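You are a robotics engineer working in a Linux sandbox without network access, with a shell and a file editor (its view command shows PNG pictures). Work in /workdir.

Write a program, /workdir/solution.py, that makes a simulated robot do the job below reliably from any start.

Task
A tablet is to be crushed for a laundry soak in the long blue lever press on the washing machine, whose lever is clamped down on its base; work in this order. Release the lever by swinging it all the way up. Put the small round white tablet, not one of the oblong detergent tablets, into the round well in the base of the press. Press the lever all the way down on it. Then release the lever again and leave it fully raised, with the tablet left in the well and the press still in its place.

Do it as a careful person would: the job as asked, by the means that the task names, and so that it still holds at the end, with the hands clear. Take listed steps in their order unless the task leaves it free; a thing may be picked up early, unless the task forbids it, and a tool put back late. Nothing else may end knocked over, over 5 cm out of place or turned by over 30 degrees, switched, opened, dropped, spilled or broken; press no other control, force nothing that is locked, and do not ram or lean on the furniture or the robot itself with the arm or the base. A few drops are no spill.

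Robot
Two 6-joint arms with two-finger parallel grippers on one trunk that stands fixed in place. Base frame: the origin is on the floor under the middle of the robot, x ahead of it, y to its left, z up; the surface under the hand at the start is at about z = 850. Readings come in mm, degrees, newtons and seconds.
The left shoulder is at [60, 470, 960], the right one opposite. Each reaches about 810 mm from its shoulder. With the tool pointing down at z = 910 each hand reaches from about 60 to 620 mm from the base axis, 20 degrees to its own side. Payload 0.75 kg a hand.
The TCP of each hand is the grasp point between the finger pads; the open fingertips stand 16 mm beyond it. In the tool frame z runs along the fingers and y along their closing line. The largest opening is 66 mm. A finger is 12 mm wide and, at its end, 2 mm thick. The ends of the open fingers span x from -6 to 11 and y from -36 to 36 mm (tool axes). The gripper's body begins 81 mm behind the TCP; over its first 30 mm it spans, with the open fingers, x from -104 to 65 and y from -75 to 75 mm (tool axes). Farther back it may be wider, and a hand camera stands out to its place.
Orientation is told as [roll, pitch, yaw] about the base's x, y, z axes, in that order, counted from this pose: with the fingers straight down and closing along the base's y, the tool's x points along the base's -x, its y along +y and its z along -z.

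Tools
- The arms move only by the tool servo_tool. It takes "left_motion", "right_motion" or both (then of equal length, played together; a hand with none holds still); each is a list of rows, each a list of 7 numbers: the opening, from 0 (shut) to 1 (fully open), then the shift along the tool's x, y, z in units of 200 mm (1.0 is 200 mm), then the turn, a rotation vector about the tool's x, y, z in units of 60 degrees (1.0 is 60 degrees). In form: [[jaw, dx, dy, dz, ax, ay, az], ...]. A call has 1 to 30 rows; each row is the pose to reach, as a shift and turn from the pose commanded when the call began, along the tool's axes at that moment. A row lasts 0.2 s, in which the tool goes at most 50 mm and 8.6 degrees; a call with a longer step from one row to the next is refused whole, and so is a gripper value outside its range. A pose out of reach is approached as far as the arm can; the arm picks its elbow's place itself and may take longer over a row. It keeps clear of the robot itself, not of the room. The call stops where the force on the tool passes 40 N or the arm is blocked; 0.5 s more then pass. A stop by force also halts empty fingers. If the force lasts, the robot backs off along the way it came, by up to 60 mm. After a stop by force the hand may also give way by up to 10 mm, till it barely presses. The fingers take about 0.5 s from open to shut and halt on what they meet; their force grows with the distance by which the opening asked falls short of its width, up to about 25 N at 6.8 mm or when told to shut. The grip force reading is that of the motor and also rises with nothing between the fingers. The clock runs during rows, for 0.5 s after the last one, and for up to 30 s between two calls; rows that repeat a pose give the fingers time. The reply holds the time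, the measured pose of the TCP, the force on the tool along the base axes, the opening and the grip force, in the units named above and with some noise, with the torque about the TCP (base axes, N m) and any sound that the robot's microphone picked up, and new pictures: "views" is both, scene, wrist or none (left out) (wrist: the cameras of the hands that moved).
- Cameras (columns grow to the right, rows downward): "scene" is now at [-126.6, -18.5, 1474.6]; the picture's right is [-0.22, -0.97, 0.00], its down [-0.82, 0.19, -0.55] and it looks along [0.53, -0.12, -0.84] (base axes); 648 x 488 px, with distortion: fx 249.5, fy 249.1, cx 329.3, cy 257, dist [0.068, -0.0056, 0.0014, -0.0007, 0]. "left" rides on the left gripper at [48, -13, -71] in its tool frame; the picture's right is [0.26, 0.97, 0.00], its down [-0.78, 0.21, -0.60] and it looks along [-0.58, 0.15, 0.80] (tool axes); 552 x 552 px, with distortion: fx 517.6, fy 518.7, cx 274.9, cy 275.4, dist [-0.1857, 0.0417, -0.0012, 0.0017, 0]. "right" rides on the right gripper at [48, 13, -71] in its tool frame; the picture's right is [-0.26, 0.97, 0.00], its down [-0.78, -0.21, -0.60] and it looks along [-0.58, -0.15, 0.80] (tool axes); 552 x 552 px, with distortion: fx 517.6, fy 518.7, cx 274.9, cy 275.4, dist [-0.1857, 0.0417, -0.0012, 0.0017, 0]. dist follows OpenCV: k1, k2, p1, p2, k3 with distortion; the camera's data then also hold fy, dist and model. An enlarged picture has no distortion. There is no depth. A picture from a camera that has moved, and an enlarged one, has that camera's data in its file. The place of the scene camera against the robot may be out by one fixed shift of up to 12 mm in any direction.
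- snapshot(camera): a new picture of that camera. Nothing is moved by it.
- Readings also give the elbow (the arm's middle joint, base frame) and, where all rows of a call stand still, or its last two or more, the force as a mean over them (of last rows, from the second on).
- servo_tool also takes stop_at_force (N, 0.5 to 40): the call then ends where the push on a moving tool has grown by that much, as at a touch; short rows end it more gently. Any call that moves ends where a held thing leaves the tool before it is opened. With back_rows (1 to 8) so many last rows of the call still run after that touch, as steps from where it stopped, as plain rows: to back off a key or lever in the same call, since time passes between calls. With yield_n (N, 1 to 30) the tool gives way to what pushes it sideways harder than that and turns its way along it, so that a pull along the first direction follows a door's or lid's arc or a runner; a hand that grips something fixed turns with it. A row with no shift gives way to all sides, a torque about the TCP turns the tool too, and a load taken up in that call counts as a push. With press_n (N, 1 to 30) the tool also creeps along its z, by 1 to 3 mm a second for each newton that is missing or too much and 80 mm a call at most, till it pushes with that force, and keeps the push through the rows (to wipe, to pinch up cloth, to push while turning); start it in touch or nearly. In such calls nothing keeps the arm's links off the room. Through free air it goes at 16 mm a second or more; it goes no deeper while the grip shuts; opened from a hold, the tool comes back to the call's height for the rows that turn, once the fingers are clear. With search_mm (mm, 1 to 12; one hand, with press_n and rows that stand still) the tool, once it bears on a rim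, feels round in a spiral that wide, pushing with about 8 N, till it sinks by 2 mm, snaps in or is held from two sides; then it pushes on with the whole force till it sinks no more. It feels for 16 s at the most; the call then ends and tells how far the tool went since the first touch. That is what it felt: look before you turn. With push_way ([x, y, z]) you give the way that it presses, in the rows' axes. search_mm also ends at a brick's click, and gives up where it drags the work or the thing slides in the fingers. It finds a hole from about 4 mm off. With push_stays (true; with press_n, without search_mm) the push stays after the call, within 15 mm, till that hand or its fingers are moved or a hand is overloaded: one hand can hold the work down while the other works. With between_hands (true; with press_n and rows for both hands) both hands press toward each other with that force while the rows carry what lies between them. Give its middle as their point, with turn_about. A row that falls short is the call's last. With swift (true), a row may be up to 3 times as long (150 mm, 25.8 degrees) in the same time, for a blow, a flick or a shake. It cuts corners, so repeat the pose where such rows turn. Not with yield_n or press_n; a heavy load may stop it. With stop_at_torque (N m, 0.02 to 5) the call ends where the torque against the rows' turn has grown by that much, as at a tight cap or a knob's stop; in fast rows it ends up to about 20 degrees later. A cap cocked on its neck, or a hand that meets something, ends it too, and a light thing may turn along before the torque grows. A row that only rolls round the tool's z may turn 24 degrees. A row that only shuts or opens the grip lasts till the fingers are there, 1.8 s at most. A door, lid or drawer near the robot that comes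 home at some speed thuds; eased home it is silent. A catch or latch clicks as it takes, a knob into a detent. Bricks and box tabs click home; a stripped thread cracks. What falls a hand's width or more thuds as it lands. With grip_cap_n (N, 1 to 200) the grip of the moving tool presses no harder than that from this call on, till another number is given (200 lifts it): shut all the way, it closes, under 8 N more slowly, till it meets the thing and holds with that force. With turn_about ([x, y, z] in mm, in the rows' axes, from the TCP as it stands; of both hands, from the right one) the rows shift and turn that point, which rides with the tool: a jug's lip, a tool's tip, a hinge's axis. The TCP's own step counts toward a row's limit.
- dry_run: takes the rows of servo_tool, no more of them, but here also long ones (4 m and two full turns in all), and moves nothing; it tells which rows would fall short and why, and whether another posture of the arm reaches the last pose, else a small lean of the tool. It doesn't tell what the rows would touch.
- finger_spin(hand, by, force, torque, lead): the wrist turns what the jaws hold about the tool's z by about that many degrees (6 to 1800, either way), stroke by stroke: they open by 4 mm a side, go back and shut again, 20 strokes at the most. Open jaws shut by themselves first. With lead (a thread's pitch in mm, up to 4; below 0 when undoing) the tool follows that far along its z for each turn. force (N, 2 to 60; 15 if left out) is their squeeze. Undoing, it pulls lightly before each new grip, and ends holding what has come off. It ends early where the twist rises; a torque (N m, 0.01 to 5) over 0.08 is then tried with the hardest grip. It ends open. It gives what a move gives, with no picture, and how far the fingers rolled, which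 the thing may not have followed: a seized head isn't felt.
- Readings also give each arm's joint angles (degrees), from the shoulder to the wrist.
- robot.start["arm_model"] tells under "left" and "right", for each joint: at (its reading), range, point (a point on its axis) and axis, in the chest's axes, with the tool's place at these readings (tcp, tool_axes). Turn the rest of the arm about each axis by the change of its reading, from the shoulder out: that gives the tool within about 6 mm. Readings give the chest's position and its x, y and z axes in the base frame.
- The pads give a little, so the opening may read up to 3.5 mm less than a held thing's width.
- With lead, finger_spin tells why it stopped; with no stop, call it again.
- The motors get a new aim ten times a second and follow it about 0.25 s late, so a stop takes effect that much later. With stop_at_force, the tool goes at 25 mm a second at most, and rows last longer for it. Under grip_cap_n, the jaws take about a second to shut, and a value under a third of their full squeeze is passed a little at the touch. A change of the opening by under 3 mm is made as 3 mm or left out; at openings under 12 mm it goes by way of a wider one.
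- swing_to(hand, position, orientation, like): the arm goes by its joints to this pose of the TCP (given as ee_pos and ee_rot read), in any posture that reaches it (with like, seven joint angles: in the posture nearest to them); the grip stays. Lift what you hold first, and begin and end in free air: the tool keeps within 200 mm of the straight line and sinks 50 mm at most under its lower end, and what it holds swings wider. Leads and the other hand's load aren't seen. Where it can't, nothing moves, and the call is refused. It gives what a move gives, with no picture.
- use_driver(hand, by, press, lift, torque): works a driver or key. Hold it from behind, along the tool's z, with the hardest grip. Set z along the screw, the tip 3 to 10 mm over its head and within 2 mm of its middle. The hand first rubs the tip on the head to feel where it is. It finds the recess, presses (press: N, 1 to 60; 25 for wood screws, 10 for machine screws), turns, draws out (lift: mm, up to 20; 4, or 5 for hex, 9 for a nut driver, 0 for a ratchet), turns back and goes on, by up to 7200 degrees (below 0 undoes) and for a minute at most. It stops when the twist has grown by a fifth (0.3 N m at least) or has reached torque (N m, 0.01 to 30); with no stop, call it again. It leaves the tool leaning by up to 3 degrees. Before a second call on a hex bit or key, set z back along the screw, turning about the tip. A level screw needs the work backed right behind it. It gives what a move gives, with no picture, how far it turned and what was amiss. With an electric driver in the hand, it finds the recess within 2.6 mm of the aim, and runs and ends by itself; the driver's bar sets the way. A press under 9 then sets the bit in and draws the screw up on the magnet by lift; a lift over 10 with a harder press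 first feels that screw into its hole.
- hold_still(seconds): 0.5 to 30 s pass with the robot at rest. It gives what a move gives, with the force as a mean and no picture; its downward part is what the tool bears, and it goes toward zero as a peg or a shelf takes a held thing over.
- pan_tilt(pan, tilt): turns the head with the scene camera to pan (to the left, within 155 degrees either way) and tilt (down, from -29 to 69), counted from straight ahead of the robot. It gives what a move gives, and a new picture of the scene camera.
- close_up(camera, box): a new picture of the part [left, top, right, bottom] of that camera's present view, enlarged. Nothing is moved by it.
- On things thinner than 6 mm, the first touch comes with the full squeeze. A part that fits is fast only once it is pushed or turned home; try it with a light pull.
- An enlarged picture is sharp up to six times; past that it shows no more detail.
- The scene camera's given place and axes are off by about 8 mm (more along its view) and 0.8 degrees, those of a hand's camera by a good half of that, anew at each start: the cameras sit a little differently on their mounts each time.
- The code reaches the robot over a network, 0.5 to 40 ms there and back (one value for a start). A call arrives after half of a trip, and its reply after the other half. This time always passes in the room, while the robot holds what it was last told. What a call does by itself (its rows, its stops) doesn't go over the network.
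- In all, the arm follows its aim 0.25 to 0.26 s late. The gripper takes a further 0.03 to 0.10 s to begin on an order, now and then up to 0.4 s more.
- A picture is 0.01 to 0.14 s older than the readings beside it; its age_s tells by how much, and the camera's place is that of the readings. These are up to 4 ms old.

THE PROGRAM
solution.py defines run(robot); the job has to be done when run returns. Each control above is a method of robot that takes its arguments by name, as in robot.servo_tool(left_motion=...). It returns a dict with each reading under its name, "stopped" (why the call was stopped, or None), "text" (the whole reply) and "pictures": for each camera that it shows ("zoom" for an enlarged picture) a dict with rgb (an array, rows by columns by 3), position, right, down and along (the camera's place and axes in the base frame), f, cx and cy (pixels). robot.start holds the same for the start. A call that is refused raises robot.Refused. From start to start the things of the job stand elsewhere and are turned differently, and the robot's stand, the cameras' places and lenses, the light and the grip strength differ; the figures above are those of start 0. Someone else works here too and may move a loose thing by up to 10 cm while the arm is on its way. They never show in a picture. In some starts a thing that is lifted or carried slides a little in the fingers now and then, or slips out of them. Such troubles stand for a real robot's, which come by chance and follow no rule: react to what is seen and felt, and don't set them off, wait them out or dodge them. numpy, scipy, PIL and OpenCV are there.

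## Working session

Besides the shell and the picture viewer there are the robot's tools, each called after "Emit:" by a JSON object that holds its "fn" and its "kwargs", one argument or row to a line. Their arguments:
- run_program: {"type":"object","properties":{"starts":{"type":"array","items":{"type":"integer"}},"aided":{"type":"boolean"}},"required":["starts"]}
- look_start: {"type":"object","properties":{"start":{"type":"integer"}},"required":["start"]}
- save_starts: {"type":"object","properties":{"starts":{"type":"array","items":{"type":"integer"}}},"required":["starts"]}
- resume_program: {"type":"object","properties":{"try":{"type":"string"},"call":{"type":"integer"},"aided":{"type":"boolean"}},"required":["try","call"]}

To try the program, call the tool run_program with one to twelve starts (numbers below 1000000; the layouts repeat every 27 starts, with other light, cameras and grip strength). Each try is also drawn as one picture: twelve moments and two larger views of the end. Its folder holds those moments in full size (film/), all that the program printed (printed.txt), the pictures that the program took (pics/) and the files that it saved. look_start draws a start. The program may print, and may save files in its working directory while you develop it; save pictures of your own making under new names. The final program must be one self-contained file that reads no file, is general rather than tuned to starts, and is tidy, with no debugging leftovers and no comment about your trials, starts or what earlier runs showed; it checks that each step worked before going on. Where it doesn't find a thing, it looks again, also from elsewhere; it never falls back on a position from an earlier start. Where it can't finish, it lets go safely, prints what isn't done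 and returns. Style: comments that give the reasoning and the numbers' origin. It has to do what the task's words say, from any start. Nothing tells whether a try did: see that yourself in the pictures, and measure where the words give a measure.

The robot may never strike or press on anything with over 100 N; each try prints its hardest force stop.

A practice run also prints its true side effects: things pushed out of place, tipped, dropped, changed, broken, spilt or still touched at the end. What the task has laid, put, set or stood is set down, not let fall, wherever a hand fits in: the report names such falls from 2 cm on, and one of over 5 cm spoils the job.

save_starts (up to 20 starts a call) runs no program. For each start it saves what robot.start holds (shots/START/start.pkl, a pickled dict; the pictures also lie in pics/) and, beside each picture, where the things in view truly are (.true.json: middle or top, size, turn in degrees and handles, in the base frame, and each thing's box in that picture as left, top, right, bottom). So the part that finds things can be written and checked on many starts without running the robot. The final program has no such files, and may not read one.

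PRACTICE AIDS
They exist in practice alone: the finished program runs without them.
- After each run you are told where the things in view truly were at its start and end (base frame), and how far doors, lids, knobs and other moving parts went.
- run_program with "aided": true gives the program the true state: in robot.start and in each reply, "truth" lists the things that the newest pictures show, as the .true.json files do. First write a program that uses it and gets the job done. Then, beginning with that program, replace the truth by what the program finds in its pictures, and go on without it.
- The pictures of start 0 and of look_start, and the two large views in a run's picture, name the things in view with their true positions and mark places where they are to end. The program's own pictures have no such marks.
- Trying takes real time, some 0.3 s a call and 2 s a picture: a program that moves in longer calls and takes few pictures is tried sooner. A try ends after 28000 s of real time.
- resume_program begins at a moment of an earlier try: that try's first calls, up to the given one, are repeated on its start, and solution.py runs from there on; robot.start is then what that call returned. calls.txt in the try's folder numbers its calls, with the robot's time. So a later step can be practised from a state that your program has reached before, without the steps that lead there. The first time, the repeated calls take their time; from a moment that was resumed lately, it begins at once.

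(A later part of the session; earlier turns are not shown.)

```bash
cd /workdir/dev; cat p3_press.py
```

```text
# ------------------------------------------------------------------ the press
# Its frame: origin on the machine's top under the middle of the base, x toward
# the hinge, z up. The sizes come from edge fits to pictures from all sides.

HINGE = np.array([80.0, 0.0, 36.0])
WELL = np.array([30.0, 0.0, 16.0])          # middle of the well's floor
RIM_RADIUS, RIM_Z = 27.3, 19.0              # outer top edge of the steel ring
RAM = np.array([-50.0, 0.0, -12.0])         # middle of the steel ram, from the hinge of the lowered lever
LEVER_TRAVEL = 100.0                        # from clamped down to its upper stop
LEVER = 1                                   # its place in press_parts
CUBE = np.array([[x, y, z] for x in (-1, 1) for y in (-1, 1) for z in (-1, 1)])


def press_parts(angle):
    """Base, lever and the two cheeks as rounded boxes: middle, half sizes, rounding, axes."""
    flat, swung = np.eye(3), turn(y=angle)
    return [(np.array([0, 0, 5.0]), np.array([100, 37.5, 5.0]), 3.5, flat),
            (HINGE + swung @ [-90, 0, 1.0], np.array([100.3, 15, 5.2]), 3.5, swung),
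            (np.array([78, 22.4, 26.0]), np.array([17.5, 3.7, 18]), 2.0, flat),
            (np.array([78, -22.4, 26.0]), np.array([17.5, 3.7, 18]), 2.0, flat)]


def crosses(eye, points, part):
    """Whether the lines of sight through these points meet a box."""
    middle, half, _, axes = part
    start, ways = (eye - middle) @ axes, (points - eye) @ axes + 1e-9
    a, b = (-half - start) / ways, (half - start) / ways
    return np.minimum(a, b).max(axis=1) < np.maximum(a, b).min(axis=1)


def contour_marks(eye, parts):
    """Marks, 4 mm apart, on the box edges that bound each part as seen from `eye`: part, edge's axis, place."""
    marks = []
    for index, (middle, half, rounding, axes) in enumerate(parts):
        local, core = (eye - middle) @ axes, half - rounding
        for axis in range(3):
            i, j = (axis + 1) % 3, (axis + 2) % 3
            count = max(1, int(core[axis] / 2))
            for si, sj in ((-1, -1), (-1, 1), (1, -1), (1, 1)):
                if (si * local[i] > core[i]) != (sj * local[j] > core[j]):
                    place = np.zeros((count, 3))
                    place[:, i], place[:, j], place[:, axis] = si, sj, (2 * np.arange(count) + 1) / count - 1
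                    marks += [(index, axis, *p) for p in place]
    return np.array(marks)


def contour(eye, parts, marks):
    """The points where lines of sight graze the rounded edges at these marks, outward normals, edge directions."""
    index, axis = marks[:, :2].astype(int).T
    middle, half, rounding, axes = (np.array(column)[index] for column in zip(*parts))
    core = middle + np.einsum("nij,nj->ni", axes, marks[:, 2:] * (half - rounding[:, None]))
    along = axes[np.arange(len(axis)), :, axis]
    normals = unit(np.cross(along, core - eye))
    normals *= np.sign((normals * (core - middle)).sum(axis=1))[:, None]
    return core + rounding[:, None] * normals, normals, along


def balanced(rgb):
    """The picture with its colour cast taken out, by its light grey parts."""
    rgb = rgb.astype(float)
    high, low = rgb.max(axis=2), rgb.min(axis=2)
    grey = (high > 110) & (high < 250) & (high - low < 0.2 * high)
    if grey.sum() < 500:
        return rgb
    cast = np.median(rgb[grey], axis=0)
    return rgb * cast.mean() / cast


def blueness(rgb):
    rgb = balanced(rgb)
    return gaussian_filter(rgb[..., 2] - rgb[..., 0], 1)


def silhouette(camera, angle, shape):
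    """Mask of the press, for a camera given in the frame of the press."""
    mask = np.zeros(shape, np.uint8)
    for middle, half, _, axes in press_parts(angle):
        corners = camera.project(middle + (CUBE * half) @ axes.T)
        cv2.fillConvexPoly(mask, cv2.convexHull(np.clip(corners, -3000, 3000).astype(np.int32)), 1)
    return mask


def rough_press(camera, angles):
    """The x, y, heading and lever angle at which the silhouette best covers the strong blue of a picture, or None."""
    strong = (blueness(camera.picture["rgb"]) > 45).astype(np.float32)
    best, best_score = None, 0.5            # the steel parts cost it up to 0.3; other blue things score under 0.4
    for heading, angle in product(range(-40, 41, 8), angles):
        origin = camera.on_level(np.array(strong.shape[::-1]) * [0.5, 0.6], TOP_Z)[0]
        for _ in range(3):                  # drawn anew at each better place, for the perspective
            model = silhouette(camera.within(origin, turn(z=heading)), angle, strong.shape).astype(np.float32)
            halo = cv2.dilate(model, np.ones((21, 21), np.uint8))
            u, v, width, height = cv2.boundingRect(halo.astype(np.uint8))
            if width == 0:
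                break
            match = cv2.matchTemplate(strong, (2 * model - halo)[v:v + height, u:u + width], cv2.TM_CCORR)
            _, score, _, corner = cv2.minMaxLoc(match)
            origin = camera.on_level(camera.project(origin) + np.subtract(corner, (u, v)), TOP_Z)[0]
        else:
            score /= max(model.sum(), 3000)                 # a sliver at the picture's edge doesn't count
            if score > best_score:
                best, best_score = [*origin[:2], heading, angle], score
    return best


class PressEdges:
    """The edges of the press that a camera should see: its outline, and the far half of the well's rim."""

    def __init__(self, camera, angle, blue, hidden):
        self.blue, self.hidden = blue, hidden
        eye, parts = camera.position, press_parts(angle)
        ram = (HINGE + parts[LEVER][3] @ RAM, np.array([18, 18, 9.0]), 0, parts[LEVER][3])
        marks = contour_marks(eye, parts)
        points, outward, along = contour(eye, parts, marks)
        free = ~crosses(eye, points, ram) | (np.linalg.norm(points - eye, axis=1) < np.linalg.norm(ram[0] - eye) - 20)
        for index, part in enumerate(parts):
            free &= (marks[:, 0] == index) | ~crosses(eye, points + 1.5 * outward, part)
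        around = np.radians(np.arange(0, 360, 8))
        spokes = np.column_stack([np.cos(around), np.sin(around), 0 * around])
        rim = [WELL[0], 0, RIM_Z] + RIM_RADIUS * spokes
        far = ((rim - eye) * spokes).sum(axis=1) > 0
        for part in parts[1:] + [ram]:
            far &= ~crosses(eye, rim + 1.5 * spokes, part) & ~crosses(eye, rim - 1.5 * spokes, part)
        across = unit(np.cross(np.cross(UP, spokes), rim - eye))
        inward = -across * np.sign((across * spokes).sum(axis=1))[:, None]     # from blue to steel
        self.marks, self.rim = marks[free], rim[far]
        points, outward = np.vstack([points[free], rim[far]]), np.vstack([outward[free], inward[far]])
        self.pixels = camera.project(points)
        self.normals = unit(camera.project(points + 0.5 * outward) - self.pixels)
        self.expected = (sample(hidden, self.pixels) == 0) & ((points - eye) @ camera.axes[:, 2] > 20)
        # Pixels of outline that each mark stands for: few where an edge is seen end-on.
        along = np.vstack([along[free], np.cross(UP, spokes)[far]])
        self.lengths = np.linalg.norm(camera.project(points + 4 * along) - self.pixels, axis=1) * self.expected
        # An edge fits within 2 px, or from close by within the 1.5 mm to which the model's roundings are good.
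        self.tolerance = np.maximum(2.0, 1.5 * camera.focal[0] / np.linalg.norm(points - eye, axis=1))
        self.on_lever = np.r_[self.marks[:, 0] == LEVER, np.zeros(len(self.rim), bool)]
        self.found, self.edges = self.expected, self.pixels

    def seek(self, reach):
        """Find each edge by itself, within `reach` pixels."""
        def blue_to_other(inside, outside):
            return ((sample(self.blue, inside) > 22) & (sample(self.blue, outside) < 28)
                    & (sample(self.hidden, inside) == 0) & (sample(self.hidden, outside) == 0))

        found, self.edges = find_steps(-self.blue, self.pixels, self.normals, reach, 4, blue_to_other)
        self.found = found & self.expected

    def seek_whole(self, reach):
        """Shift the outline as a whole to where it best has blue inside and none outside."""
        shifts = np.array(list(product(range(-reach, reach + 1, 8), repeat=2)))
        pixels, normals = self.pixels[self.expected] + shifts[:, None], self.normals[self.expected]
        score = sum((sample(self.blue, pixels - gap * normals) > 40) & (sample(self.blue, pixels + gap * normals) < 28)
                    for gap in (8, 16, 30)) @ self.lengths[self.expected]
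        self.edges = self.pixels + shifts[np.argmax(score - 0.5 * np.linalg.norm(shifts, axis=1))]

    def misfit(self, camera, angle):
        """Pixels from each edge of the model to the one found; 0 where none was."""
        points = np.vstack([contour(camera.position, press_parts(angle), self.marks)[0], self.rim])
        return np.where(self.found, ((camera.project(points) - self.edges) * self.normals).sum(axis=1), 0)


class World:
    """A Kalman estimate of the press's place and of the errors of the robot's own readings.

    Every look at the press refines both, so a hand that has looked at it from
    close by knows its fingertips against the press to about a millimetre.
    """

    PRESS, SCENE = slice(0, 3), slice(3, 9)                 # x, y, heading; shift and turn of the scene camera
    OFFSETS = {"left": slice(9, 15), "right": slice(15, 21)}
    # What the robot's data sheet allows the scene camera, and joint offsets
    # that give the hands its few millimetres and 2 to 6 degrees.
    SPREAD = np.array([30, 30, 10] + [10, 10, 10, 0.8, 0.8, 0.8] + [0.7, 0.7, 1.0, 2.5, 2.5, 3.0] * 2)
    # What those offsets leave unexplained in a single look.
    LOOK_SPREAD = np.array([0.5, 0.5, 0.5, 0.25, 0.25, 0.25])

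    def __init__(self, robot, arms):
        self.robot, self.arms = robot, arms
        arms["left"].other, arms["right"].other = arms["right"], arms["left"]
        self.state = np.zeros(21)
        self.covariance = np.diag(self.SPREAD ** 2)
        self.angle = 0.0
        self.home, self.touched = None, False               # where the press stood until it was first touched
        self.looked_from = {side: arm.q for side, arm in arms.items()}

    def frame(self, state=None):
        x, y, heading = (self.state if state is None else state)[self.PRESS]
        return np.array([x, y, TOP_Z]), turn(z=heading)

    def place(self, point):
        """A point of the press in the base frame."""
        origin, rot = self.frame()
        return origin + rot @ point

    def scene_camera(self, picture, state=None):
        return Camera(picture).nudged((self.state if state is None else state)[self.SCENE])

    def loosen(self, place, heading):
        """Allow for the press having moved since the last look."""
        self.covariance[self.PRESS, self.PRESS] += np.diag([place ** 2, place ** 2, heading ** 2])

    def update(self, picture, arm=None, angle_spread=1.0):
        """Fit the press in a hand's picture, or with no arm in a scene picture. False if it doesn't fit."""
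        blue = blueness(picture["rgb"])
        hidden = arm.finger_mask(blue.shape) if arm else np.zeros(blue.shape)
        hidden = np.maximum(hidden, cv2.morphologyEx(((picture["rgb"].max(axis=2) < 70) & (blue < 8)).astype(float),
                                                     cv2.MORPH_OPEN, np.ones((15, 15))))     # the other hand
        if arm:                             # the offsets change with the posture, so the newest look counts most
            own, moved = self.OFFSETS[arm.side], np.abs(arm.q - self.looked_from[arm.side]).max()
            self.covariance[own, own] += np.diag(self.SPREAD[own] * min(moved / 100, 0.5)) ** 2
            self.looked_from[arm.side] = arm.q
        prior = np.r_[self.state, np.zeros(6), np.clip(self.angle, 0, LEVER_TRAVEL)]
        covariance = np.diag(np.r_[np.zeros(21), self.LOOK_SPREAD * (1 if arm else 0.1), angle_spread] ** 2)
        covariance[:21, :21] = self.covariance
        root = np.linalg.cholesky(covariance)
        about = arm.pose[0] if arm else None

        def unpack(z):
            s = prior + root @ z
            camera = arm.camera(picture, s[self.OFFSETS[arm.side]]) if arm else self.scene_camera(picture, s)
            return camera.nudged(s[21:27], about).within(*self.frame(s)), s[27]

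        def refine(wide, angle_guess):
            z = np.r_[np.zeros(27), angle_guess]
            for reach in wide + (40, 24, 12, 6, 4):
                edges = PressEdges(*unpack(z), blue, hidden)
                if reach in wide:
                    edges.seek_whole(reach)
                else:
                    edges.seek(reach)
                for _ in range(4):                          # Gauss-Newton with Cauchy weights
                    misfit = edges.misfit(*unpack(z))
                    jac = np.array([edges.misfit(*unpack(z + 1e-3 * e)) - misfit for e in np.eye(len(z))]).T / 1e-3
                    weight = np.minimum(edges.lengths / 6, 1) / ((reach / 5) ** 2 + misfit ** 2)
                    information = jac.T @ (jac * weight[:, None]) + np.eye(len(z))
                    z = z - np.linalg.solve(information, jac.T @ (weight * misfit) + z)
            edges.seek(10)
            fitting = edges.lengths * (edges.found & (np.abs(edges.misfit(*unpack(z))) < edges.tolerance))
            # The share of the outline that fits, lever and rest alike; 250 px is the least that is trusted.
            share = min(fitting.sum() / max(edges.lengths.sum(), 250),
                        (fitting[edges.on_lever].sum() + 60) / (edges.lengths[edges.on_lever].sum() + 60))
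            return share - z @ z / 400, z, information, (unpack(z), edges, fitting > 0, z, share)

        # Before its first look a hand can be 25 mm off, which takes the wide search.
        fits = []
        for start in (((), 0), ((144, 64), 0), ((64,), 1.5), ((64,), -1.5)):
            fits.append(refine(*start))
            if fits[-1][0] > 0.88:
                break
        quality, z, information, self.debug = max(fits, key=lambda fit: fit[0])
        self.debug += ([round(f[0], 2) for f in fits],)
        if quality < 0.5:
            return False
        result = prior + root @ z
        self.state, self.angle = result[:21], result[27]
        self.covariance = (root @ np.linalg.solve(information, root.T))[:21, :21]
        for side, hand in self.arms.items():
            hand.offset = self.state[self.OFFSETS[side]]
        if not self.touched:
            self.home = self.state[self.PRESS].copy()
        return True

    def look(self, arm, angle_spread=1.0):
        """Refine the estimate by a hand's picture; a second one is fitted more freely."""
        if not self.update(arm.snapshot(), arm, angle_spread):
            self.loosen(8, 3)
            check(self.update(arm.snapshot(), arm, 2 * angle_spread), "the press isn't where it was")

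    def touch(self):
        self.touched = True

    def side_view(self, arm):
        """A hand's pose that has base and lever in one picture, from 330 mm. It tells the lever's angle best."""
        rot = self.frame()[1] @ leaning(24, -arm.sign * 75) @ turn(z=180)
        eye = self.place([25, 0, 80]) - 330 * rot @ arm.mount.axes[:, 2]
        return eye - rot @ arm.mount.position, rot

    def zoom(self, points, margin):
        """An enlarged scene picture round these points of the room."""
        height, width = self.overview["rgb"].shape[:2]
        pixels = self.scene_camera(self.overview).project(points)
        low, high = pixels.min(axis=0) - margin, pixels.max(axis=0) + margin
        box = np.clip(np.r_[low, high], 0, [width, height, width, height])
        return self.robot.close_up(camera="scene", box=[int(v) for v in box])["pictures"]["zoom"]

    def survey(self):
        """Find the press in the scene camera, with both hands out of the way; from other head poses if need be."""
        wide = [[x, y, TOP_Z + z] for x in (250, 680) for y in (-200, 200) for z in (0, 150)]
        angles, angle_spread = [self.angle], 3.0
        for pan, tilt in ((0, 45), (0, 45), (20, 35), (-20, 55)):
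            self.overview = self.robot.pan_tilt(pan=pan, tilt=tilt)["pictures"]["scene"]
            found = rough_press(self.scene_camera(self.zoom(wide, 0)), angles)
            if found is not None:
                if np.linalg.norm(found[:2] - self.state[:2]) > 15 or abs(found[2] - self.state[2]) > 8:
                    self.state[self.PRESS] = found[:3]
                    self.loosen(20, 6)
                self.loosen(8, 3)
                self.angle = found[3]
                corners = [self.place(middle + axes @ (corner * half))
                           for middle, half, _, axes in press_parts(self.angle) for corner in CUBE]
                if self.update(self.zoom(corners, 14), angle_spread=angle_spread):
                    return
            angles, angle_spread = np.arange(0, LEVER_TRAVEL + 1, 10), 8.0
        raise Trouble("the press isn't to be seen")
```

```bash
cd /workdir/dev; cat p4_lever.py p5_tablet.py dbg.py
```

```text
# ------------------------------------------------------------------ the lever
# The press weighs 4 N and stands loose on a slippery top, and its hinge takes
# 2 to 4 N m. So the left hand pins the base while one open finger of the right
# hand takes the lever's end round. The left hand's jaws close level, so that it
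# bears on the edge of its pads: they have three times the friction of a finger's back.

BASE_TOP = 11.0
# Newtons with which the base is pinned between strokes and at most during them:
# friction shows in the force reading, and the robot stops a call at 40.
RESTING, PINNING = 10.0, 30.0
TABLE_SHARE = 4.0                           # newtons of the push that the machine's top takes
# Where the base is pinned (x, y, tilt, heading) for raising and for lowering:
# beside the lever, as far as can be from the end that the press would tip over.
HOLDS = {1: (-45, 21, 43, -97), -1: (50, 28, 43, -70)}
LEVER_LENGTH, LEVER_MIDDLE, LEVER_HALF = 190.0, 1.0, 5.2    # its mid-plane lies 1 mm over the hinge
END_RADIUS = 177.0                          # where the fingertip meets it
WRIST = np.array([0, 0, -200.0])            # where the wrist's axes meet, in tool axes
FROM_FRONT = np.array([[0, 0, 1.0], [-1, 0, 0], [0, -1, 0]])    # level, one finger over the other, camera to the right
# The fingertip that works: the lower one pushes from the front, the far one pulls from the side.
WORKING_TIP = {1: np.array([2.7, FULL_OPEN / 2, 16]), -1: HEEL + [0, FULL_OPEN / 2, 0]}


class LeverWork:
    """One spell of work on the lever, from coming in to backing out."""

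    def __init__(self, world, goal):
        self.world, self.goal = world, goal
        self.way = 1 if goal > 0 else -1
        self.hand, self.holder = world.arms["right"], world.arms["left"]
        self.tip = WORKING_TIP[self.way]
        self.pinning = False
        self.ways_out = {self.hand: [], self.holder: []}    # the poses by which each hand came in

    # The holding hand.

    def hold_pose(self, back=0.0, up=0.0):
        x, y, tilt, heading = HOLDS[self.way]
        rot = self.world.frame()[1] @ leaning(tilt, heading)
        return self.world.place([x, y, BASE_TOP + up]) - rot @ (HEEL + [0, 0, back]), rot

    def fingertip(self):
        position, rot = self.holder.pose
        return position + rot @ HEEL

    def pressing(self, newtons, against=np.zeros(3)):
        """The command with which the holding hand stays put, presses down this hard, and meets a push on the press."""
        level = against * [1, 1, 0]
        back = -unit(level) * np.clip(np.linalg.norm(level) - TABLE_SHARE, 0, 0.65 * newtons)
        down, back = (self.holder.strain(self.pinned, force, HEEL) for force in (-newtons * UP, back))
        # The elbow is stiff enough unaided, and its share would bring the force reading near the limit.
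        return self.pinned + SAG + down + back * [1, 1, 0, 1, 1, 1]

    def rest(self):
        self.pinned = self.holder.q
        self.holder.send([self.pressing(RESTING)] * 2)

    def pin(self):
        world, holder = self.world, self.holder
        position, rot = self.hold_pose(back=80)
        self.ways_out[holder] = [position + [0, 80, 60], position]
        holder.opening = FULL_OPEN          # shut, the fingers fill the picture
        check(holder.travel(holder.posture_for(self.ways_out[holder][0], rot)), "the way to the base is blocked")
        for back in (80, 42):
            check(holder.go(*self.hold_pose(back)), "the way to the base is blocked")
            world.look(holder)
        world.touch()
        holder.jaws(0, rows=2)
        self.pinning = True
        check(holder.go(*self.hold_pose(back=8), step=10), "the way to the base is blocked")
        holder.settle(*self.hold_pose(back=8), within=1.2)
        check(holder.go(*self.hold_pose(up=-2), step=4), "the base was met too early")
        self.rest()
        self.rest()
        print(' pin',(self.fingertip()-world.frame()[0])@world.frame()[1])
        check(abs(self.fingertip()[2] - TOP_Z - BASE_TOP) < 6, "the fingertip isn't on the base")

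    def recentre(self):
        """The base creeps under the fingertip in a stroke. Slide it back to its place, if it is 5 mm off."""
        world, holder = self.world, self.holder
        way = np.r_[(world.home - world.state[World.PRESS])[:2], 0]
        if np.linalg.norm(way) < 5:
            return
        tip = self.fingertip()
        goal = holder.joints_for(holder.pose[0] + way, holder.pose[1])[0]
        lag = SAG + np.clip(4 * (goal - holder.q), -DRAG, DRAG)
        force = -RESTING * UP + 2.5 * unit(way)
        commands = np.linspace(holder.q, goal, 3 + int(np.linalg.norm(way) / 5))[1:] + lag + holder.strain(goal, force, HEEL)
        undisturbed = holder.send([*commands, commands[-1]])
        self.rest()
        world.state[:2] += (self.fingertip() - tip)[:2]
        world.loosen(3, 2)
        print('  drag',way[:2],(self.fingertip() - tip),tru(world))
        check(undisturbed, "the press wouldn't slide")

    def unpin(self):
        holder = self.holder
        if self.pinning:
            self.pinning, self.pinned = False, holder.q
            holder.send([self.pressing(0)] * 2)
            position, rot = holder.pose
            holder.go(position - 15 * rot[:, 2])
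        self.withdraw(holder)

    # The working hand.

    def withdraw(self, arm):
        while self.ways_out[arm]:
            arm.go(self.ways_out[arm].pop())

    def contact(self, angle, rot, gap=0.0):
        """Where the fingertip is with the lever at this angle; off its face, if the lever's end rests on the finger."""
        if self.way > 0:
            slope = np.degrees(np.arcsin(-rot[2, 2]))
            gap += (LEVER_LENGTH - END_RADIUS) * np.tan(np.radians(max(slope - angle, 0)))
        # A little to the left of the middle, since the base is held on its left.
        return self.world.place(HINGE + turn(y=angle) @ [-END_RADIUS, 5, LEVER_MIDDLE - self.way * (LEVER_HALF + gap)])

    def stance(self, back=0.0):
        """The working hand's pose before a stroke, or so far back from it."""
        world, angle = self.world, self.world.angle
        if self.way > 0:
            # Low down, a flatter hand would meet the robot's own table; high up, a steeper one is out of reach.
            dip = np.interp(angle, [0, 40, 72], [np.interp(world.state[0], [385, 430], [34, 28]), 25, 10])
            rot, gap = turn(z=np.interp(angle, [66, 90], [0, 10])) @ turn(y=dip) @ FROM_FRONT, 4 + angle / 25
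        else:
            rot, gap = leaning(np.interp(angle, [0, 38, LEVER_TRAVEL], [40, 76, 92]), np.interp(angle, [38, 72, LEVER_TRAVEL], [110, 90, 85])), 8
        return self.contact(angle, rot, gap) - rot @ (self.tip + [0, 0, back]) + 0.4 * max(back - 25, 0) * UP, rot

    def come_in(self):
        """Bring the hand along its fingers to the lever, looking at the press on the way."""
        world, hand = self.world, self.hand
        self.ways_out[hand] = [self.stance(100)[0]]
        check(hand.travel(hand.posture_for(*self.stance(100))), "the way to the lever is blocked")
        world.look(hand, angle_spread=3)
        check(hand.go(*self.stance(40)), "the way to the lever is blocked")
        world.look(hand, angle_spread=2)
        check(hand.go(*self.stance(25)), "the way to the lever is blocked")
        self.ways_out[hand].append(hand.pose[0])

    def square_up(self):
        check(self.hand.go(*self.stance(), step=10), "the fingers met the lever")
        self.hand.settle(*self.stance(), within=1.5, tries=3)

    def push(self, angle):
        """The force that moves the lever at this angle. Leaning on the hinge keeps a pulled press from tipping."""
        inward = np.interp(angle, [0, 30], [0.25, 0] if self.way > 0 else [0, 0.5])
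        return self.world.frame()[1] @ turn(y=angle) @ [inward, 0, self.way] * self.world.friction / END_RADIUS

    def stroke(self, aim):
        """One call: take up the force, move the lever to `aim`, ease off. The other hand pins the base to match."""
        world, hand, holder = self.world, self.hand, self.holder
        steps = int(abs(aim - world.angle) / 4.5) + 1
        angles = np.r_[world.angle, world.angle, np.linspace(world.angle, aim, steps + 1), aim, aim, aim]
        loads = np.r_[0.2, 0.6, np.ones(steps + 2), 0.4, 0]
        level = world.frame()[1][:, 1] if self.way > 0 else UP
        self.pinned, tip = holder.q, self.fingertip()
        q, lag, commands, holds = hand.q, np.clip(hand.command - hand.q - SAG, -DRAG, DRAG), [], []
        for angle, load in zip(angles, loads):
            rot = hand.forward(q + hand.offset)[1]
            ahead = hand.pivot(q, self.tip, self.contact(angle, rot, gap=4 * (load == 0)), level)
            lag, q = np.clip(lag + 10 * (ahead - q), -DRAG, DRAG) * [1, 0, 0, 1, 1, 1], ahead
            push = load * self.push(angle)
            commands.append(q + SAG + lag + hand.strain(q, push, self.tip))
            holds.append(self.pressing(min(RESTING + 2 * np.linalg.norm(push), PINNING), push))
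        undisturbed = play({hand: commands, holder: holds})
        moved = self.fingertip() - tip
        world.state[:2] += moved[:2]        # the press goes with the fingertip
        print(f'{world.angle:.0f}>{aim:.0f} f{world.friction:.0f} H{moved} d{hand.q-q}',tru(world))
        world.angle = np.clip(aim, 0, LEVER_TRAVEL)
        world.loosen(5, 2)
        check(undisturbed, "a stroke was stopped")
        check(np.linalg.norm(moved) < 15 and abs(moved[2]) < 5, "the hold on the base gave way")

    def leave(self):
        """Draw the fingers away from the lever."""
        position, rot = self.hand.pose
        if self.world.angle < 20:
            self.ways_out[self.hand] = [position + 40 * UP]
        else:
            self.ways_out[self.hand] = [position - 80 * rot[:, 2] + 30 * UP, position - 35 * rot[:, 2]]
        self.withdraw(self.hand)

    def side_look(self):
        world, hand = self.world, self.hand
        hand.opening = FULL_OPEN
        check(hand.travel(hand.posture_for(*world.side_view(hand))), "the way to the lever is blocked")
        world.look(hand, angle_spread=5)
        print(f'side view {world.angle:.1f} {world.state[:3]-world.home}')


# ------------------------------------------------------------------ the tablet

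TABLET_RADIUS, TABLET_HALF = 9.0, 3.0
OUTLINE_RADIUS = 8.9                        # its rim has 16 facets
SOAP_TOP = 26.0                             # the highest thing near the press that the tablet can lie on
GRIP = HEEL + [1.7, 0, 1.0]                 # under the held tablet's middle: level with the heel, 2 mm ahead
GRID = 0.5                                  # mm to a pixel of a view from above


def seek_tablet(camera, near, span, heights):
    """The best likeness of the tablet within `span` of a place, lying on one of these heights: score and middle.

    The score is the share of its outline that has an edge, for a white inside.
    """
    rgb = cv2.GaussianBlur(balanced(camera.picture["rgb"]).astype(np.float32), (0, 0), 0.8)
    steps = np.arange(-span - 14, span + 14.1, GRID)
    best = 0.0, near
    for height in heights:
        grid = np.stack(np.broadcast_arrays(near[0] + steps[:, None], near[1] + steps, TOP_Z + height + TABLET_HALF), -1)
        pixels = camera.project(grid.reshape(-1, 3)).reshape(*grid.shape[:2], 2).astype(np.float32)
        view = cv2.remap(rgb, pixels, None, cv2.INTER_LINEAR, borderMode=cv2.BORDER_REPLICATE)
        slope_x, slope_y = (gaussian_filter(view, (0.8, 0.8, 0), order=order) for order in ((1, 0, 0), (0, 1, 0)))
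        sight = grid[len(steps) // 2, len(steps) // 2] - camera.position
        side = 0.6 * TABLET_HALF * sight[:2] / sight[2]     # seen aslant, its bevelled side lengthens it
        score = np.zeros(grid.shape[:2])
        for around in np.radians(np.arange(0, 360, 15)):
            x, y = spoke = np.array([np.cos(around), np.sin(around)])
            across = np.linalg.norm(slope_x * x + slope_y * y, axis=2)
            along = np.linalg.norm(slope_y * x - slope_x * y, axis=2)
            edge = np.clip((across - 1.5 * along) / (across + 4), 0, 1)
            offset = (OUTLINE_RADIUS * spoke + side * np.tanh(4 * side @ spoke)) / GRID
            score += shift(edge, -offset, order=1) / 24
        inside = cv2.blur(view, (21, 21))
        score *= (inside.min(axis=2) > 0.75 * inside.max(axis=2)) & (inside.min(axis=2) > 60)
        peak = np.unravel_index(score.argmax(), score.shape)
        if score[peak] > best[0]:
            best = score[peak], grid[peak]
    return best


def fit_tablet(camera, middle):
    """Refine the tablet's middle by its outline, whose size tells the distance. White on white stays as it is."""
    around = np.radians(np.arange(0, 360, 7.5))
    spokes = np.column_stack([np.cos(around), np.sin(around), 0 * around])
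    white = gaussian_filter(camera.picture["rgb"].min(axis=2).astype(float), 1)

    def outline(place):
        sight = unit(place - camera.position)
        rise = np.tanh(-20 * (spokes @ sight) * sight[2])[:, None] * UP
        return camera.project(place + OUTLINE_RADIUS * spokes + 0.6 * TABLET_HALF * rise)

    for reach in (8, 4):
        pixels = outline(middle)
        normals = unit(camera.project(middle) - pixels)
        found, edges = find_steps(white, pixels, normals, reach, 4, lambda outside, inside: True)
        if found.mean() < 0.75:
            break
        middle = least_squares(lambda place: ((outline(place) - edges) * normals).sum(axis=1)[found],
                               middle, loss="soft_l1").x
    return middle


class TabletWork:
    """Taking the tablet from where it lies to the well."""

    def __init__(self, world):
        self.world, self.hand = world, world.arms["right"]

    def pose(self, point, up=0.0):
        """The hand's pose with the tablet's underside, held or to be held, so far over a point."""
        x, y, _ = point - self.hand.shoulder
        rot = leaning(30, np.degrees(np.arctan2(y, x)) - 18)    # in line with the arm, the wrist roll is at its stop
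        return point + up * UP - rot @ GRIP, rot

    def underside(self):
        position, rot = self.hand.pose
        return position + rot @ GRIP

    def sight(self, near, span, heights):
        """Where the tablet's underside is, by a picture from the hand; None if it isn't there."""
        picture = self.hand.snapshot()
        camera = self.hand.camera(picture)
        score, middle = seek_tablet(camera, near, span, heights)
        fine = fit_tablet(camera, middle)
        print('  sight',round(score,2),middle-self.world.frame()[0],fine-self.world.frame()[0]);keep(camera,near,span,heights)
        return fine - TABLET_HALF * UP if score > 0.4 else None

    def touch_down(self, point):
        """Lower the hand till it trails its way by 2.5 mm, then take the load off."""
        hand = self.hand
        hand.settle(*self.pose(point, 8), within=0.8)
        for depth in (4, 9, 14):
            check(hand.go(*self.pose(point, -depth), step=4), "the hand met something")
            print('  down',depth,self.underside()-point,hand.force)
            if self.underside()[2] > point[2] - depth + 2.5:
                break
        hand.send([hand.q + SAG + hand.strain(hand.q, 3 * UP)] * 2)      # within the joints' friction
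        return self.underside()[2] - point[2]

    def pick(self, place):
        world, hand = self.world, self.hand
        hand.opening = FULL_OPEN
        check(hand.travel(hand.posture_for(*self.pose(place, 110))), "the way to the tablet is blocked")
        check(hand.go(*self.pose(place, 70)), "the way to the tablet is blocked")
        place = self.sight(place, 50, (0, 13, SOAP_TOP))
        check(place is not None, "the tablet isn't where it was seen")
        hand.opening = 32
        check(hand.go(*self.pose(place, 22)), "the way to the tablet is blocked")
        place = self.sight(place, 15, [place[2] - TOP_Z])
        check(place is not None, "the tablet isn't where it was seen")
        check(hand.go(*self.pose(place, 8), step=6), "the way to the tablet is blocked")
        self.touch_down(place)
        hand.jaws(0, rows=3)
        print('  grip',hand.width,self.underside()-place)
        hand.go(*self.pose(self.underside() * [1, 1, 0], TOP_Z + SOAP_TOP + 10), step=6)
        self.check_grip()

    def check_grip(self):
        check(13 < self.hand.width < 20, "the tablet isn't between the fingers")

    def put(self, place):
        world, hand = self.world, self.hand
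        check(hand.go(*self.pose(place * [1, 1, 0], TOP_Z + SOAP_TOP + 10), step=12), "the way to the well is blocked")
        self.check_grip()
        hand.snapshot()
        self.touch_down(place)
        hand.jaws(25, rows=3)
        hand.go(*self.pose(self.underside(), 25), step=6)

import pickle
from PIL import Image
np.set_printoptions(precision=1,suppress=True,linewidth=200)
CNT=[0]
def dbg_fit(W,tag,ok=None):
    (cam,ang),edges,fit,z,share,qs=W.debug
    im=cam.picture['rgb'].copy()
    pts=np.vstack([contour(cam.position,press_parts(ang),edges.marks)[0],edges.rim])
    for (u,v),f,e in zip(cam.project(pts),fit,edges.expected):
        if abs(u)<3000 and abs(v)<3000: cv2.circle(im,(round(u),round(v)),2,(0,255,0) if f else (255,0,0) if e else (255,255,0),-1)
    CNT[0]+=1;Image.fromarray(im).save(f'fit_{CNT[0]:02d}_{tag}.png')
    if not ok or tag=='scene' or max(qs)<.65:print(f'  {CNT[0]}{tag[0]}{"" if ok else " BAD"} q{max(qs):.2f} z{z@z:.0f} a{ang:.1f} {W.state[:3]}',end=';' if ok else '\n')
def rep(a,tag,W=None,goal=None):
    p,R=a.pose
    s=f'{tag} t={a.reply["time"]} p={p}'
    if goal is not None: s+=f' err={p-goal}'
    print(s+f' lag={a.command-a.q} F={a.force} T={a.reply[a.side+"_wrist_torque"]} w={a.width} g={a.reply[a.side+"_gripper_force"]}', [l for l in a.reply['text'].split('\n') if 'sound' in l or 'heard' in l or 'click' in l] or '')
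_upd=World.update
def _update(self,picture,arm=None,*a,**k):
    ok=_upd(self,picture,arm,*a,**k);dbg_fit(self,arm.side if arm else 'scene',ok)
    return ok
World.update=_update
LOOKS=[]
def _update(self,picture,arm=None,*a,**k):
    LOOKS.append(dict(picture=picture,side=arm and arm.side,q=arm and arm.q,width=arm and arm.width,mount=arm and (arm.mount.position,arm.mount.axes),args=(a,k),state=self.state.copy(),cov=self.covariance.copy(),angle=self.angle))
    pickle.dump(LOOKS.pop(),open(f'look_{CNT[0]+1:02d}.pkl','wb'))
    ok=_upd(self,picture,arm,*a,**k);dbg_fit(self,arm.side if arm else 'scene',ok)
    return ok
World.update=_update
def tru(W):
    if 'truth' not in W.robot.start:return ''
    T=W.robot.snapshot(camera='scene')['truth']
    return ' '.join(f"L{t['now']}" if 'now' in t else f"P{t['centre'][0]:.0f},{t['centre'][1]:.0f}/{t['yaw']+90:.0f}{'/T'+str(t['tilt']) if t['tilt'] else ''}" for t in T if t['name'] in('pill crusher','crusher lever') and 'centre' in t)
class Counted:
    def __init__(s,r,n=0): s.__dict__.update(r=r,n=n,start=r.start,Refused=r.Refused)
    def __getattr__(s,k):
        if k.startswith('__'):raise AttributeError(k)
        f=getattr(s.r,k)
        def g(**a):
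            out=f(**a);s.n+=1;return out
        return g
def _plain(o):
    d={k:v for k,v in o.__dict__.items() if k not in('robot','arms','world','hand','holder','reply','debug','ways_out','mount','other')}
    if d.get('hold') is not None:d['hold']=tuple(d['hold'])
    if 'mount' in o.__dict__:d['mount']=dict(o.mount.__dict__)
    return d
def save_state(W,job=None,tag=''):
    n=W.robot.n
    pickle.dump(dict(W=_plain(W),arms={s:_plain(a) for s,a in W.arms.items()},job=job and dict(_plain(job),_exits={a.side:v for a,v in job.ways_out.items()})),open(f'state_{n}.pkl','wb'))
    print(f'[{n}]',end=' ')
def load_state(robot,run,n):
    d=pickle.load(open(f'/workdir/runs/{run}/state_{n}.pkl','rb'));robot=Counted(robot,n);arms={}
    for s in d['arms']:
        a=arms[s]=Arm.__new__(Arm);a.__dict__.update(d['arms'][s]);a.robot=robot;a.reply=robot.start
        m=Camera.__new__(Camera);m.__dict__.update(a.mount);a.mount=m
    arms['left'].other,arms['right'].other=arms['right'],arms['left']
    W=World.__new__(World);W.__dict__.update(d['W']);W.robot=robot;W.arms=arms;job=None
    if d['job']:
        job=LeverWork.__new__(LeverWork);job.__dict__.update(d['job']);job.world=W;job.hand=arms['right'];job.holder=arms['left'];job.ways_out={arms[s]:v for s,v in job._exits.items()}

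    return W,job
def lagforce(L,at):
    lag=(L.command-L.q-SAG);A=np.array([L.strain(L.q,e,at) for e in np.eye(3)]).T*STIFFNESS[:,None]
    w=np.array([2,.05,.1,5,1.7,0]);return np.linalg.lstsq(A*w[:,None],lag*STIFFNESS*w,rcond=None)[0]
def taus(L):
    _,rot,jac=L.forward(L.q,jacobian=True)
    return -(np.degrees(jac[:3]).T@L.force/1000+jac[3:].T@L.torque),(L.command-L.q-SAG)*STIFFNESS
KEPT=[0]
def keep(camera,*a):
    KEPT[0]+=1;pickle.dump((camera.picture,camera.position,camera.axes,a),open(f'tab_{KEPT[0]:02d}.pkl','wb'));Image.fromarray(camera.picture['rgb']).save(f'tab_{KEPT[0]:02d}.png')
def trutab(W):
    if 'truth' not in W.robot.start:return ''
    for c in('right','scene'):
        for t in W.robot.snapshot(camera=c)['truth']:
            if t['name']=='tablet':return f"T{t['centre']}/{t['tilt']}"
    return 'T?'
def soap(W):
    return ' '.join(f"{t['name'][:4]}{t['centre']}" for t in W.robot.snapshot(camera='right')['truth'] if t['name'] in('tablet','gall soap bar'))
```

```bash
cd /workdir/dev; for f in e32 e39 e41 e42 e43 e44; do echo "--- $f"; cat $f.py; done; cat fake.py t_plan.py; cat mk.sh
```

```text
--- e32
def run(robot):
    robot=Counted(robot)
    arms={s:Arm(robot,s) for s in('left','right')};W=World(robot,arms)
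    for s,a in arms.items():
        a.swing(PARK);a.find_mount([robot.start['pictures'][s],a.snapshot()])
    W.survey();W.friction=3300
    j=LeverWork(W,100);j.side_look();j.pin();j.come_in();save_state(W,j)
    try:
        for a in(38,72,103):j.square_up();j.stroke(a)
        j.leave();j.unpin();j.side_look();save_state(W,j)
        j=LeverWork(W,0);j.pin();j.come_in();save_state(W,j)
        for a in(72,38,-3):j.square_up();j.stroke(a)
        j.leave();j.unpin();j.side_look()
    except Slip as e:print(e)
--- e39
def run(robot):
    robot=Counted(robot)
    T=[t for t in robot.start['truth'] if t['name']=='tablet']
    arms={s:Arm(robot,s) for s in('left','right')};W=World(robot,arms)
    for s,a in arms.items():
        a.swing(PARK);a.find_mount([robot.start['pictures'][s],a.snapshot()])
    W.survey();W.friction=3300
    j=LeverWork(W,100);j.side_look();R=arms['right'];R.park()
    T=np.array([t for t in robot.snapshot(camera='scene')['truth'] if t['name']=='tablet'][0]['centre'])
    D=dict(T=T,state=W.state.copy(),P=W.frame())
    D['zoom']=W.zoom([W.place([x,y,20]) for x in(-120,100) for y in(-230,-20)],0)
    D['zoom6']=W.zoom([T],25)
    D['looks']=[]
    rot=leaning(30,28)
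    p=W.place([-10,-120,29])
    R.travel(R.posture_for(p-rot@[0,0,150],rot))
    for back in(150,90,40):
        R.go(p-rot@[0,0,back],rot);pic=R.snapshot();c=R.camera(pic)
        D['looks'].append(dict(pic=pic,pos=c.position,axes=c.axes,mask=R.finger_mask((552,552)),pose=R.pose))
        Image.fromarray(pic['rgb']).save(f'tab_{back}.png')
    Image.fromarray(D['zoom']['rgb']).save('tab_z.png');Image.fromarray(D['zoom6']['rgb']).save('tab_z6.png')
    pickle.dump(D,open('tab.pkl','wb'))
--- e41
def run(robot):
    W,j=load_state(robot,'061_start8',71);R=W.arms['right']
    for n in('go','jaws','settle'):
        def mk(n,f):
            def g(s,*a,**k):
                r=f(s,*a,**k);print(n,np.round(s.pose[0]+s.pose[1]@HEEL),soap(W));return r
            return g
        setattr(Arm,n,mk(n,getattr(Arm,n)))
    try:
        R.park();near=W.place([0,-130,13]);cam=W.scene_camera(W.zoom([near],54))
        s,p=seek_tablet(cam,near,130,[13]);print(s,p)
        t=TabletWork(W);t.pick(p-3*UP)
        t.put(W.place([40,-190,0]));R.jaws(66);t.sight(W.place([40,-190,0]),20,[0])
        R.go(R.pose[0]+48*UP);t.sight(W.place([40,-190,0]),50,[0,13,26])
        R.park();cam=W.scene_camera(W.zoom([near],54));keep(cam,near,130,[13]);print(seek_tablet(cam,near,130,[13]))
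    except Slip as e:print(e)
--- e42
def run(robot):
    W,j=load_state(robot,'064_start8',113)
    try:
        j=LeverWork(W,0);j.pin();j.recentre();j.come_in();save_state(W,j)
        for a in(72,38,-3):j.square_up();save_state(W,j);j.stroke(a);print([l for l in j.hand.reply['text'].split('\n') if 'sound' in l or 'hear' in l or 'micro' in l])
        save_state(W,j);j.leave();j.unpin();j.side_look();save_state(W,j)
    except Slip as e:print(e)
--- e43
def run(robot):
    W,j=load_state(robot,'067_start8',150);R=j.hand
    def truth():
        T=W.robot.snapshot(camera='scene')['truth']
        return ' '.join(f"{t['name']}:{t.get('now',t.get('centre'))}" for t in T if 'lever' in t['name'] or t['name'].startswith('tablet') and 'tub' not in t['name'] or 'piece' in t['name'])
    try:
        j.stroke(14);print(truth())
        q=R.pivot(R.q,j.tip,j.contact(10,R.pose[1]),UP)
        for f in(0,10,16,20,23,26,29,32,35,38):
            ok=R.send([q+SAG+R.strain(q,f*unit(j.push(10)),j.tip)]*3)
            print(f,R.force,R.q-q,truth(),[l for l in R.reply['text'].split('\n') if ':' not in l or 'sound' in l or 'hear' in l or 'micro' in l])
            if not ok:print(R.reply['text']);break
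        R.send([R.q+SAG]*2);print(truth())
        j.leave();j.unpin();j.side_look();save_state(W,j)
        j=LeverWork(W,100);j.pin();j.come_in()
        for a in(38,66,92):j.square_up();j.stroke(a)
        j.leave();j.unpin();j.side_look();R.park();W.arms['left'].park();t=TabletWork(W);R.travel(R.posture_for(*t.pose(W.place(WELL),40)));t.sight(W.place(WELL),20,[13])
        print(W.robot.snapshot(camera='right')['truth'])
        Image.fromarray(W.zoom([W.place(WELL)],25)['rgb']).save('z.png');save_state(W)
    except Slip as e:print(e)
    print('-'*2500)
--- e44
def run(robot):
    W,j=load_state(robot,'068_start8',182);R=j.hand;j.holder.park()
    try:
        j=LeverWork(W,100);j.pin();j.come_in()
        for a in(38,66,92,106):j.square_up();j.stroke(a)
        j.leave();j.unpin();j.side_look();R.park();W.arms['left'].park();t=TabletWork(W);R.travel(R.posture_for(*t.pose(W.place(WELL),110)));R.go(*t.pose(W.place(WELL),25));t.sight(W.place(WELL),20,[13])
        print([t['name'] for t in W.robot.snapshot(camera='right')['truth']])
        R.go(*t.pose(W.place(WELL),110));R.park()
        Image.fromarray(W.zoom([W.place(WELL)],25)['rgb']).save('z.png');save_state(W)
    except Slip as e:print(e)
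# kinematic stand-in: records hand poses of the whole plan, reports reach and clearance
exec(open('/workdir/dev/coll.py').read())
exec(open('/workdir/dev/p4_lever.py').read())
import os
if os.path.exists('/workdir/dev/p5_tablet.py'):exec(open('/workdir/dev/p5_tablet.py').read())
tru=lambda w:''
LOG=[];TAG=['']
_strain=Arm.strain
Arm.strain=lambda s,q,*a,**k:np.zeros(6)
DRAG=DRAG*0;SAG=SAG*0
def play(moves,**o):
    A=list(moves);T=0
    for step in np.stack([moves[a] for a in A],axis=1):
        n=1
        for a,c in zip(A,step):
            (p0,r0),(p1,r1)=a.forward(a.q),a.forward(c);n=max(n,int(max(np.linalg.norm(p1-p0)/48,np.linalg.norm(rotvec(r1@r0.T))/8.3))+1)
        T+=.2*n
        for a,c in zip(A,step):a.q=a.command=c;a.width=a.opening
        LOG.append((TAG[0],W.angle,{s:(a.q.copy(),a.opening) for s,a in arms.items()},[a.side for a in A]))
    TIME[0]+=T+.5
    return True
TIME=[0]
def _swing(s,q):s.q=s.command=q;TIME[0]+=1
Arm.swing=_swing
def _look(s,arm,angle_spread=1):TIME[0]+=1.5
World.look=_look
def setup(c,hd=0):
    global W
    LOG.clear();TIME[0]=0
    for a in arms.values():a.q=a.command=PARK.copy();a.opening=66
    W=World(robot,arms);W.state[:3]=[*c,hd];W.home=W.state[:3].copy();W.friction=3300
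    return W
HC={}
def hpts(sign,w):
    k=(sign,round(w))
    if k not in HC:
        P=hand(sign,w,5.);HC[k]=(np.vstack(list(P.values())),np.concatenate([[n]*len(v) for n,v in P.items()]))
    return HC[k]
a_=np.radians(np.arange(0,360,15))
cyl=lambda x,y,r,z0,z1:surf([(x+r*np.cos(t),y+r*np.sin(t),z) for t in a_ for z in(z0,z1)],4)
OB={k:cKDTree(v) for k,v in dict(soap=surf(box((-37,17),(-161,-79),(0,26))),tablet=cyl(-10,-120,9,26,32),cup=cyl(160,140,30,0,60),bottle=cyl(260,20,45,0,221),sponge=surf(box((55,145),(-315,-245),(0,32))),
    base=surf(box((-100,100),(-37.5,37.5),(0,11))),cheek=np.vstack([surf(box((60,95),(19*s,26*s),(11,45)),2) for s in(1,-1)]+[cyl(30,0,27,11,19)])).items()}
LEV=cKDTree(np.vstack([surf(box((-190,10),(-15,15),(-4,6))),cyl(-50,0,18,-21,-4)]))
def report(limit=14):
    O,Rp=W.frame();res={}
    for tag,ang,st,mov in LOG:
        P={}
        for s,(q,w) in st.items():
            p,R=arms[s].forward(q);pts,names=hpts(arms[s].sign,w);P[s]=((p+pts@R.T-O)@Rp,names,p+pts@R.T)
        def put(k,d,names):
            i=d.argmin();key=(tag,k)
            if d[i]<res.get(key,(99,))[0]:res[key]=(round(d[i]),str(names[i]))
        for s in mov:
            X,names,G=P[s];body=~np.char.startswith(names,'tip')
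            for k,T in OB.items():put(s[0]+'-'+k,T.query(X[body],distance_upper_bound=40)[0],names[body])
            put(s[0]+'-top',X[body,2],names[body])
            put(s[0]+'-rtable',np.hypot(np.maximum(G[:,0]-150,0),np.maximum(G[:,2]-893,0)),names)
            if 'stroke' not in tag:
                b2=body&~np.char.startswith(names,'fing') if 'in' in tag else body
                put(s[0]+'-lever',LEV.query((X[b2]-HINGE)@turn(y=ang),distance_upper_bound=40)[0],names[b2])
            q=st[s][0];m=np.minimum(q-arms[s].limits[0],arms[s].limits[1]-q);put(s[0]+'-limit',m+8,[f'j{i+1}' for i in range(6)])
        put('hands',cKDTree(P['left'][0]).query(P['right'][0],distance_upper_bound=40)[0],P['right'][1])
    return {k:v for k,v in res.items() if v[0]<limit and k[1]!='l-base'}
exec(open('/workdir/dev/fake.py').read())
import io,contextlib
def wrap(name):
    f=getattr(LeverWork,name)
    def g(s,*a,**k):
        old=TAG[0];TAG[0]=(old+'.' if old else '')+name[:7]+('+' if s.way>0 else '-')*(not old)+(str(a[0]) if name=='stroke' else '')
        try:return f(s,*a,**k)
        finally:TAG[0]=old
    setattr(LeverWork,name,g)
for n in('pin','unpin','come_in','stroke','leave','square_up','side_look','withdraw'):wrap(n)
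def job(c):
    W=setup(c);msg='';tr=[]
    def st(j,a,sq=True):
        if sq:j.square_up()
        j.stroke(a);z=j.hand.pose[1][:,2];tr.append(f'{a}:h{np.degrees(np.arctan2(z[1],z[0])):.0f},d{np.degrees(np.arcsin(-z[2])):.0f}')
    try:
      with contextlib.redirect_stdout(io.StringIO()):
        j=LeverWork(W,100);j.side_look();j.pin();j.come_in();st(j,38);st(j,72);st(j,104);j.leave();j.unpin();j.side_look()
        j=LeverWork(W,0);j.pin();j.come_in();st(j,72);st(j,38);st(j,-3);j.leave();j.unpin();j.side_look()
    except Slip as e:msg=f'SLIP {e} {LOG[-1][0]}'
    return f'{c} t={TIME[0]:.0f} {msg} {tr}\n'+''.join(f' {k[0]}/{k[1]}:{v[0]}{v[1]}' for k,v in report().items() if not(k[1]=='l-cheek' and 'fing' in v[1] or k[1]=='l-top' and v[0]>9))+'\n'
from multiprocessing import Pool
for o in Pool(2).map(job,[(383,0),(400,-50),(490,3),(401,50),(462,50),(475,-50)]):print(o,end='')
#!/bin/bash
cd /workdir/dev; cat "$@" > ../solution.py
```

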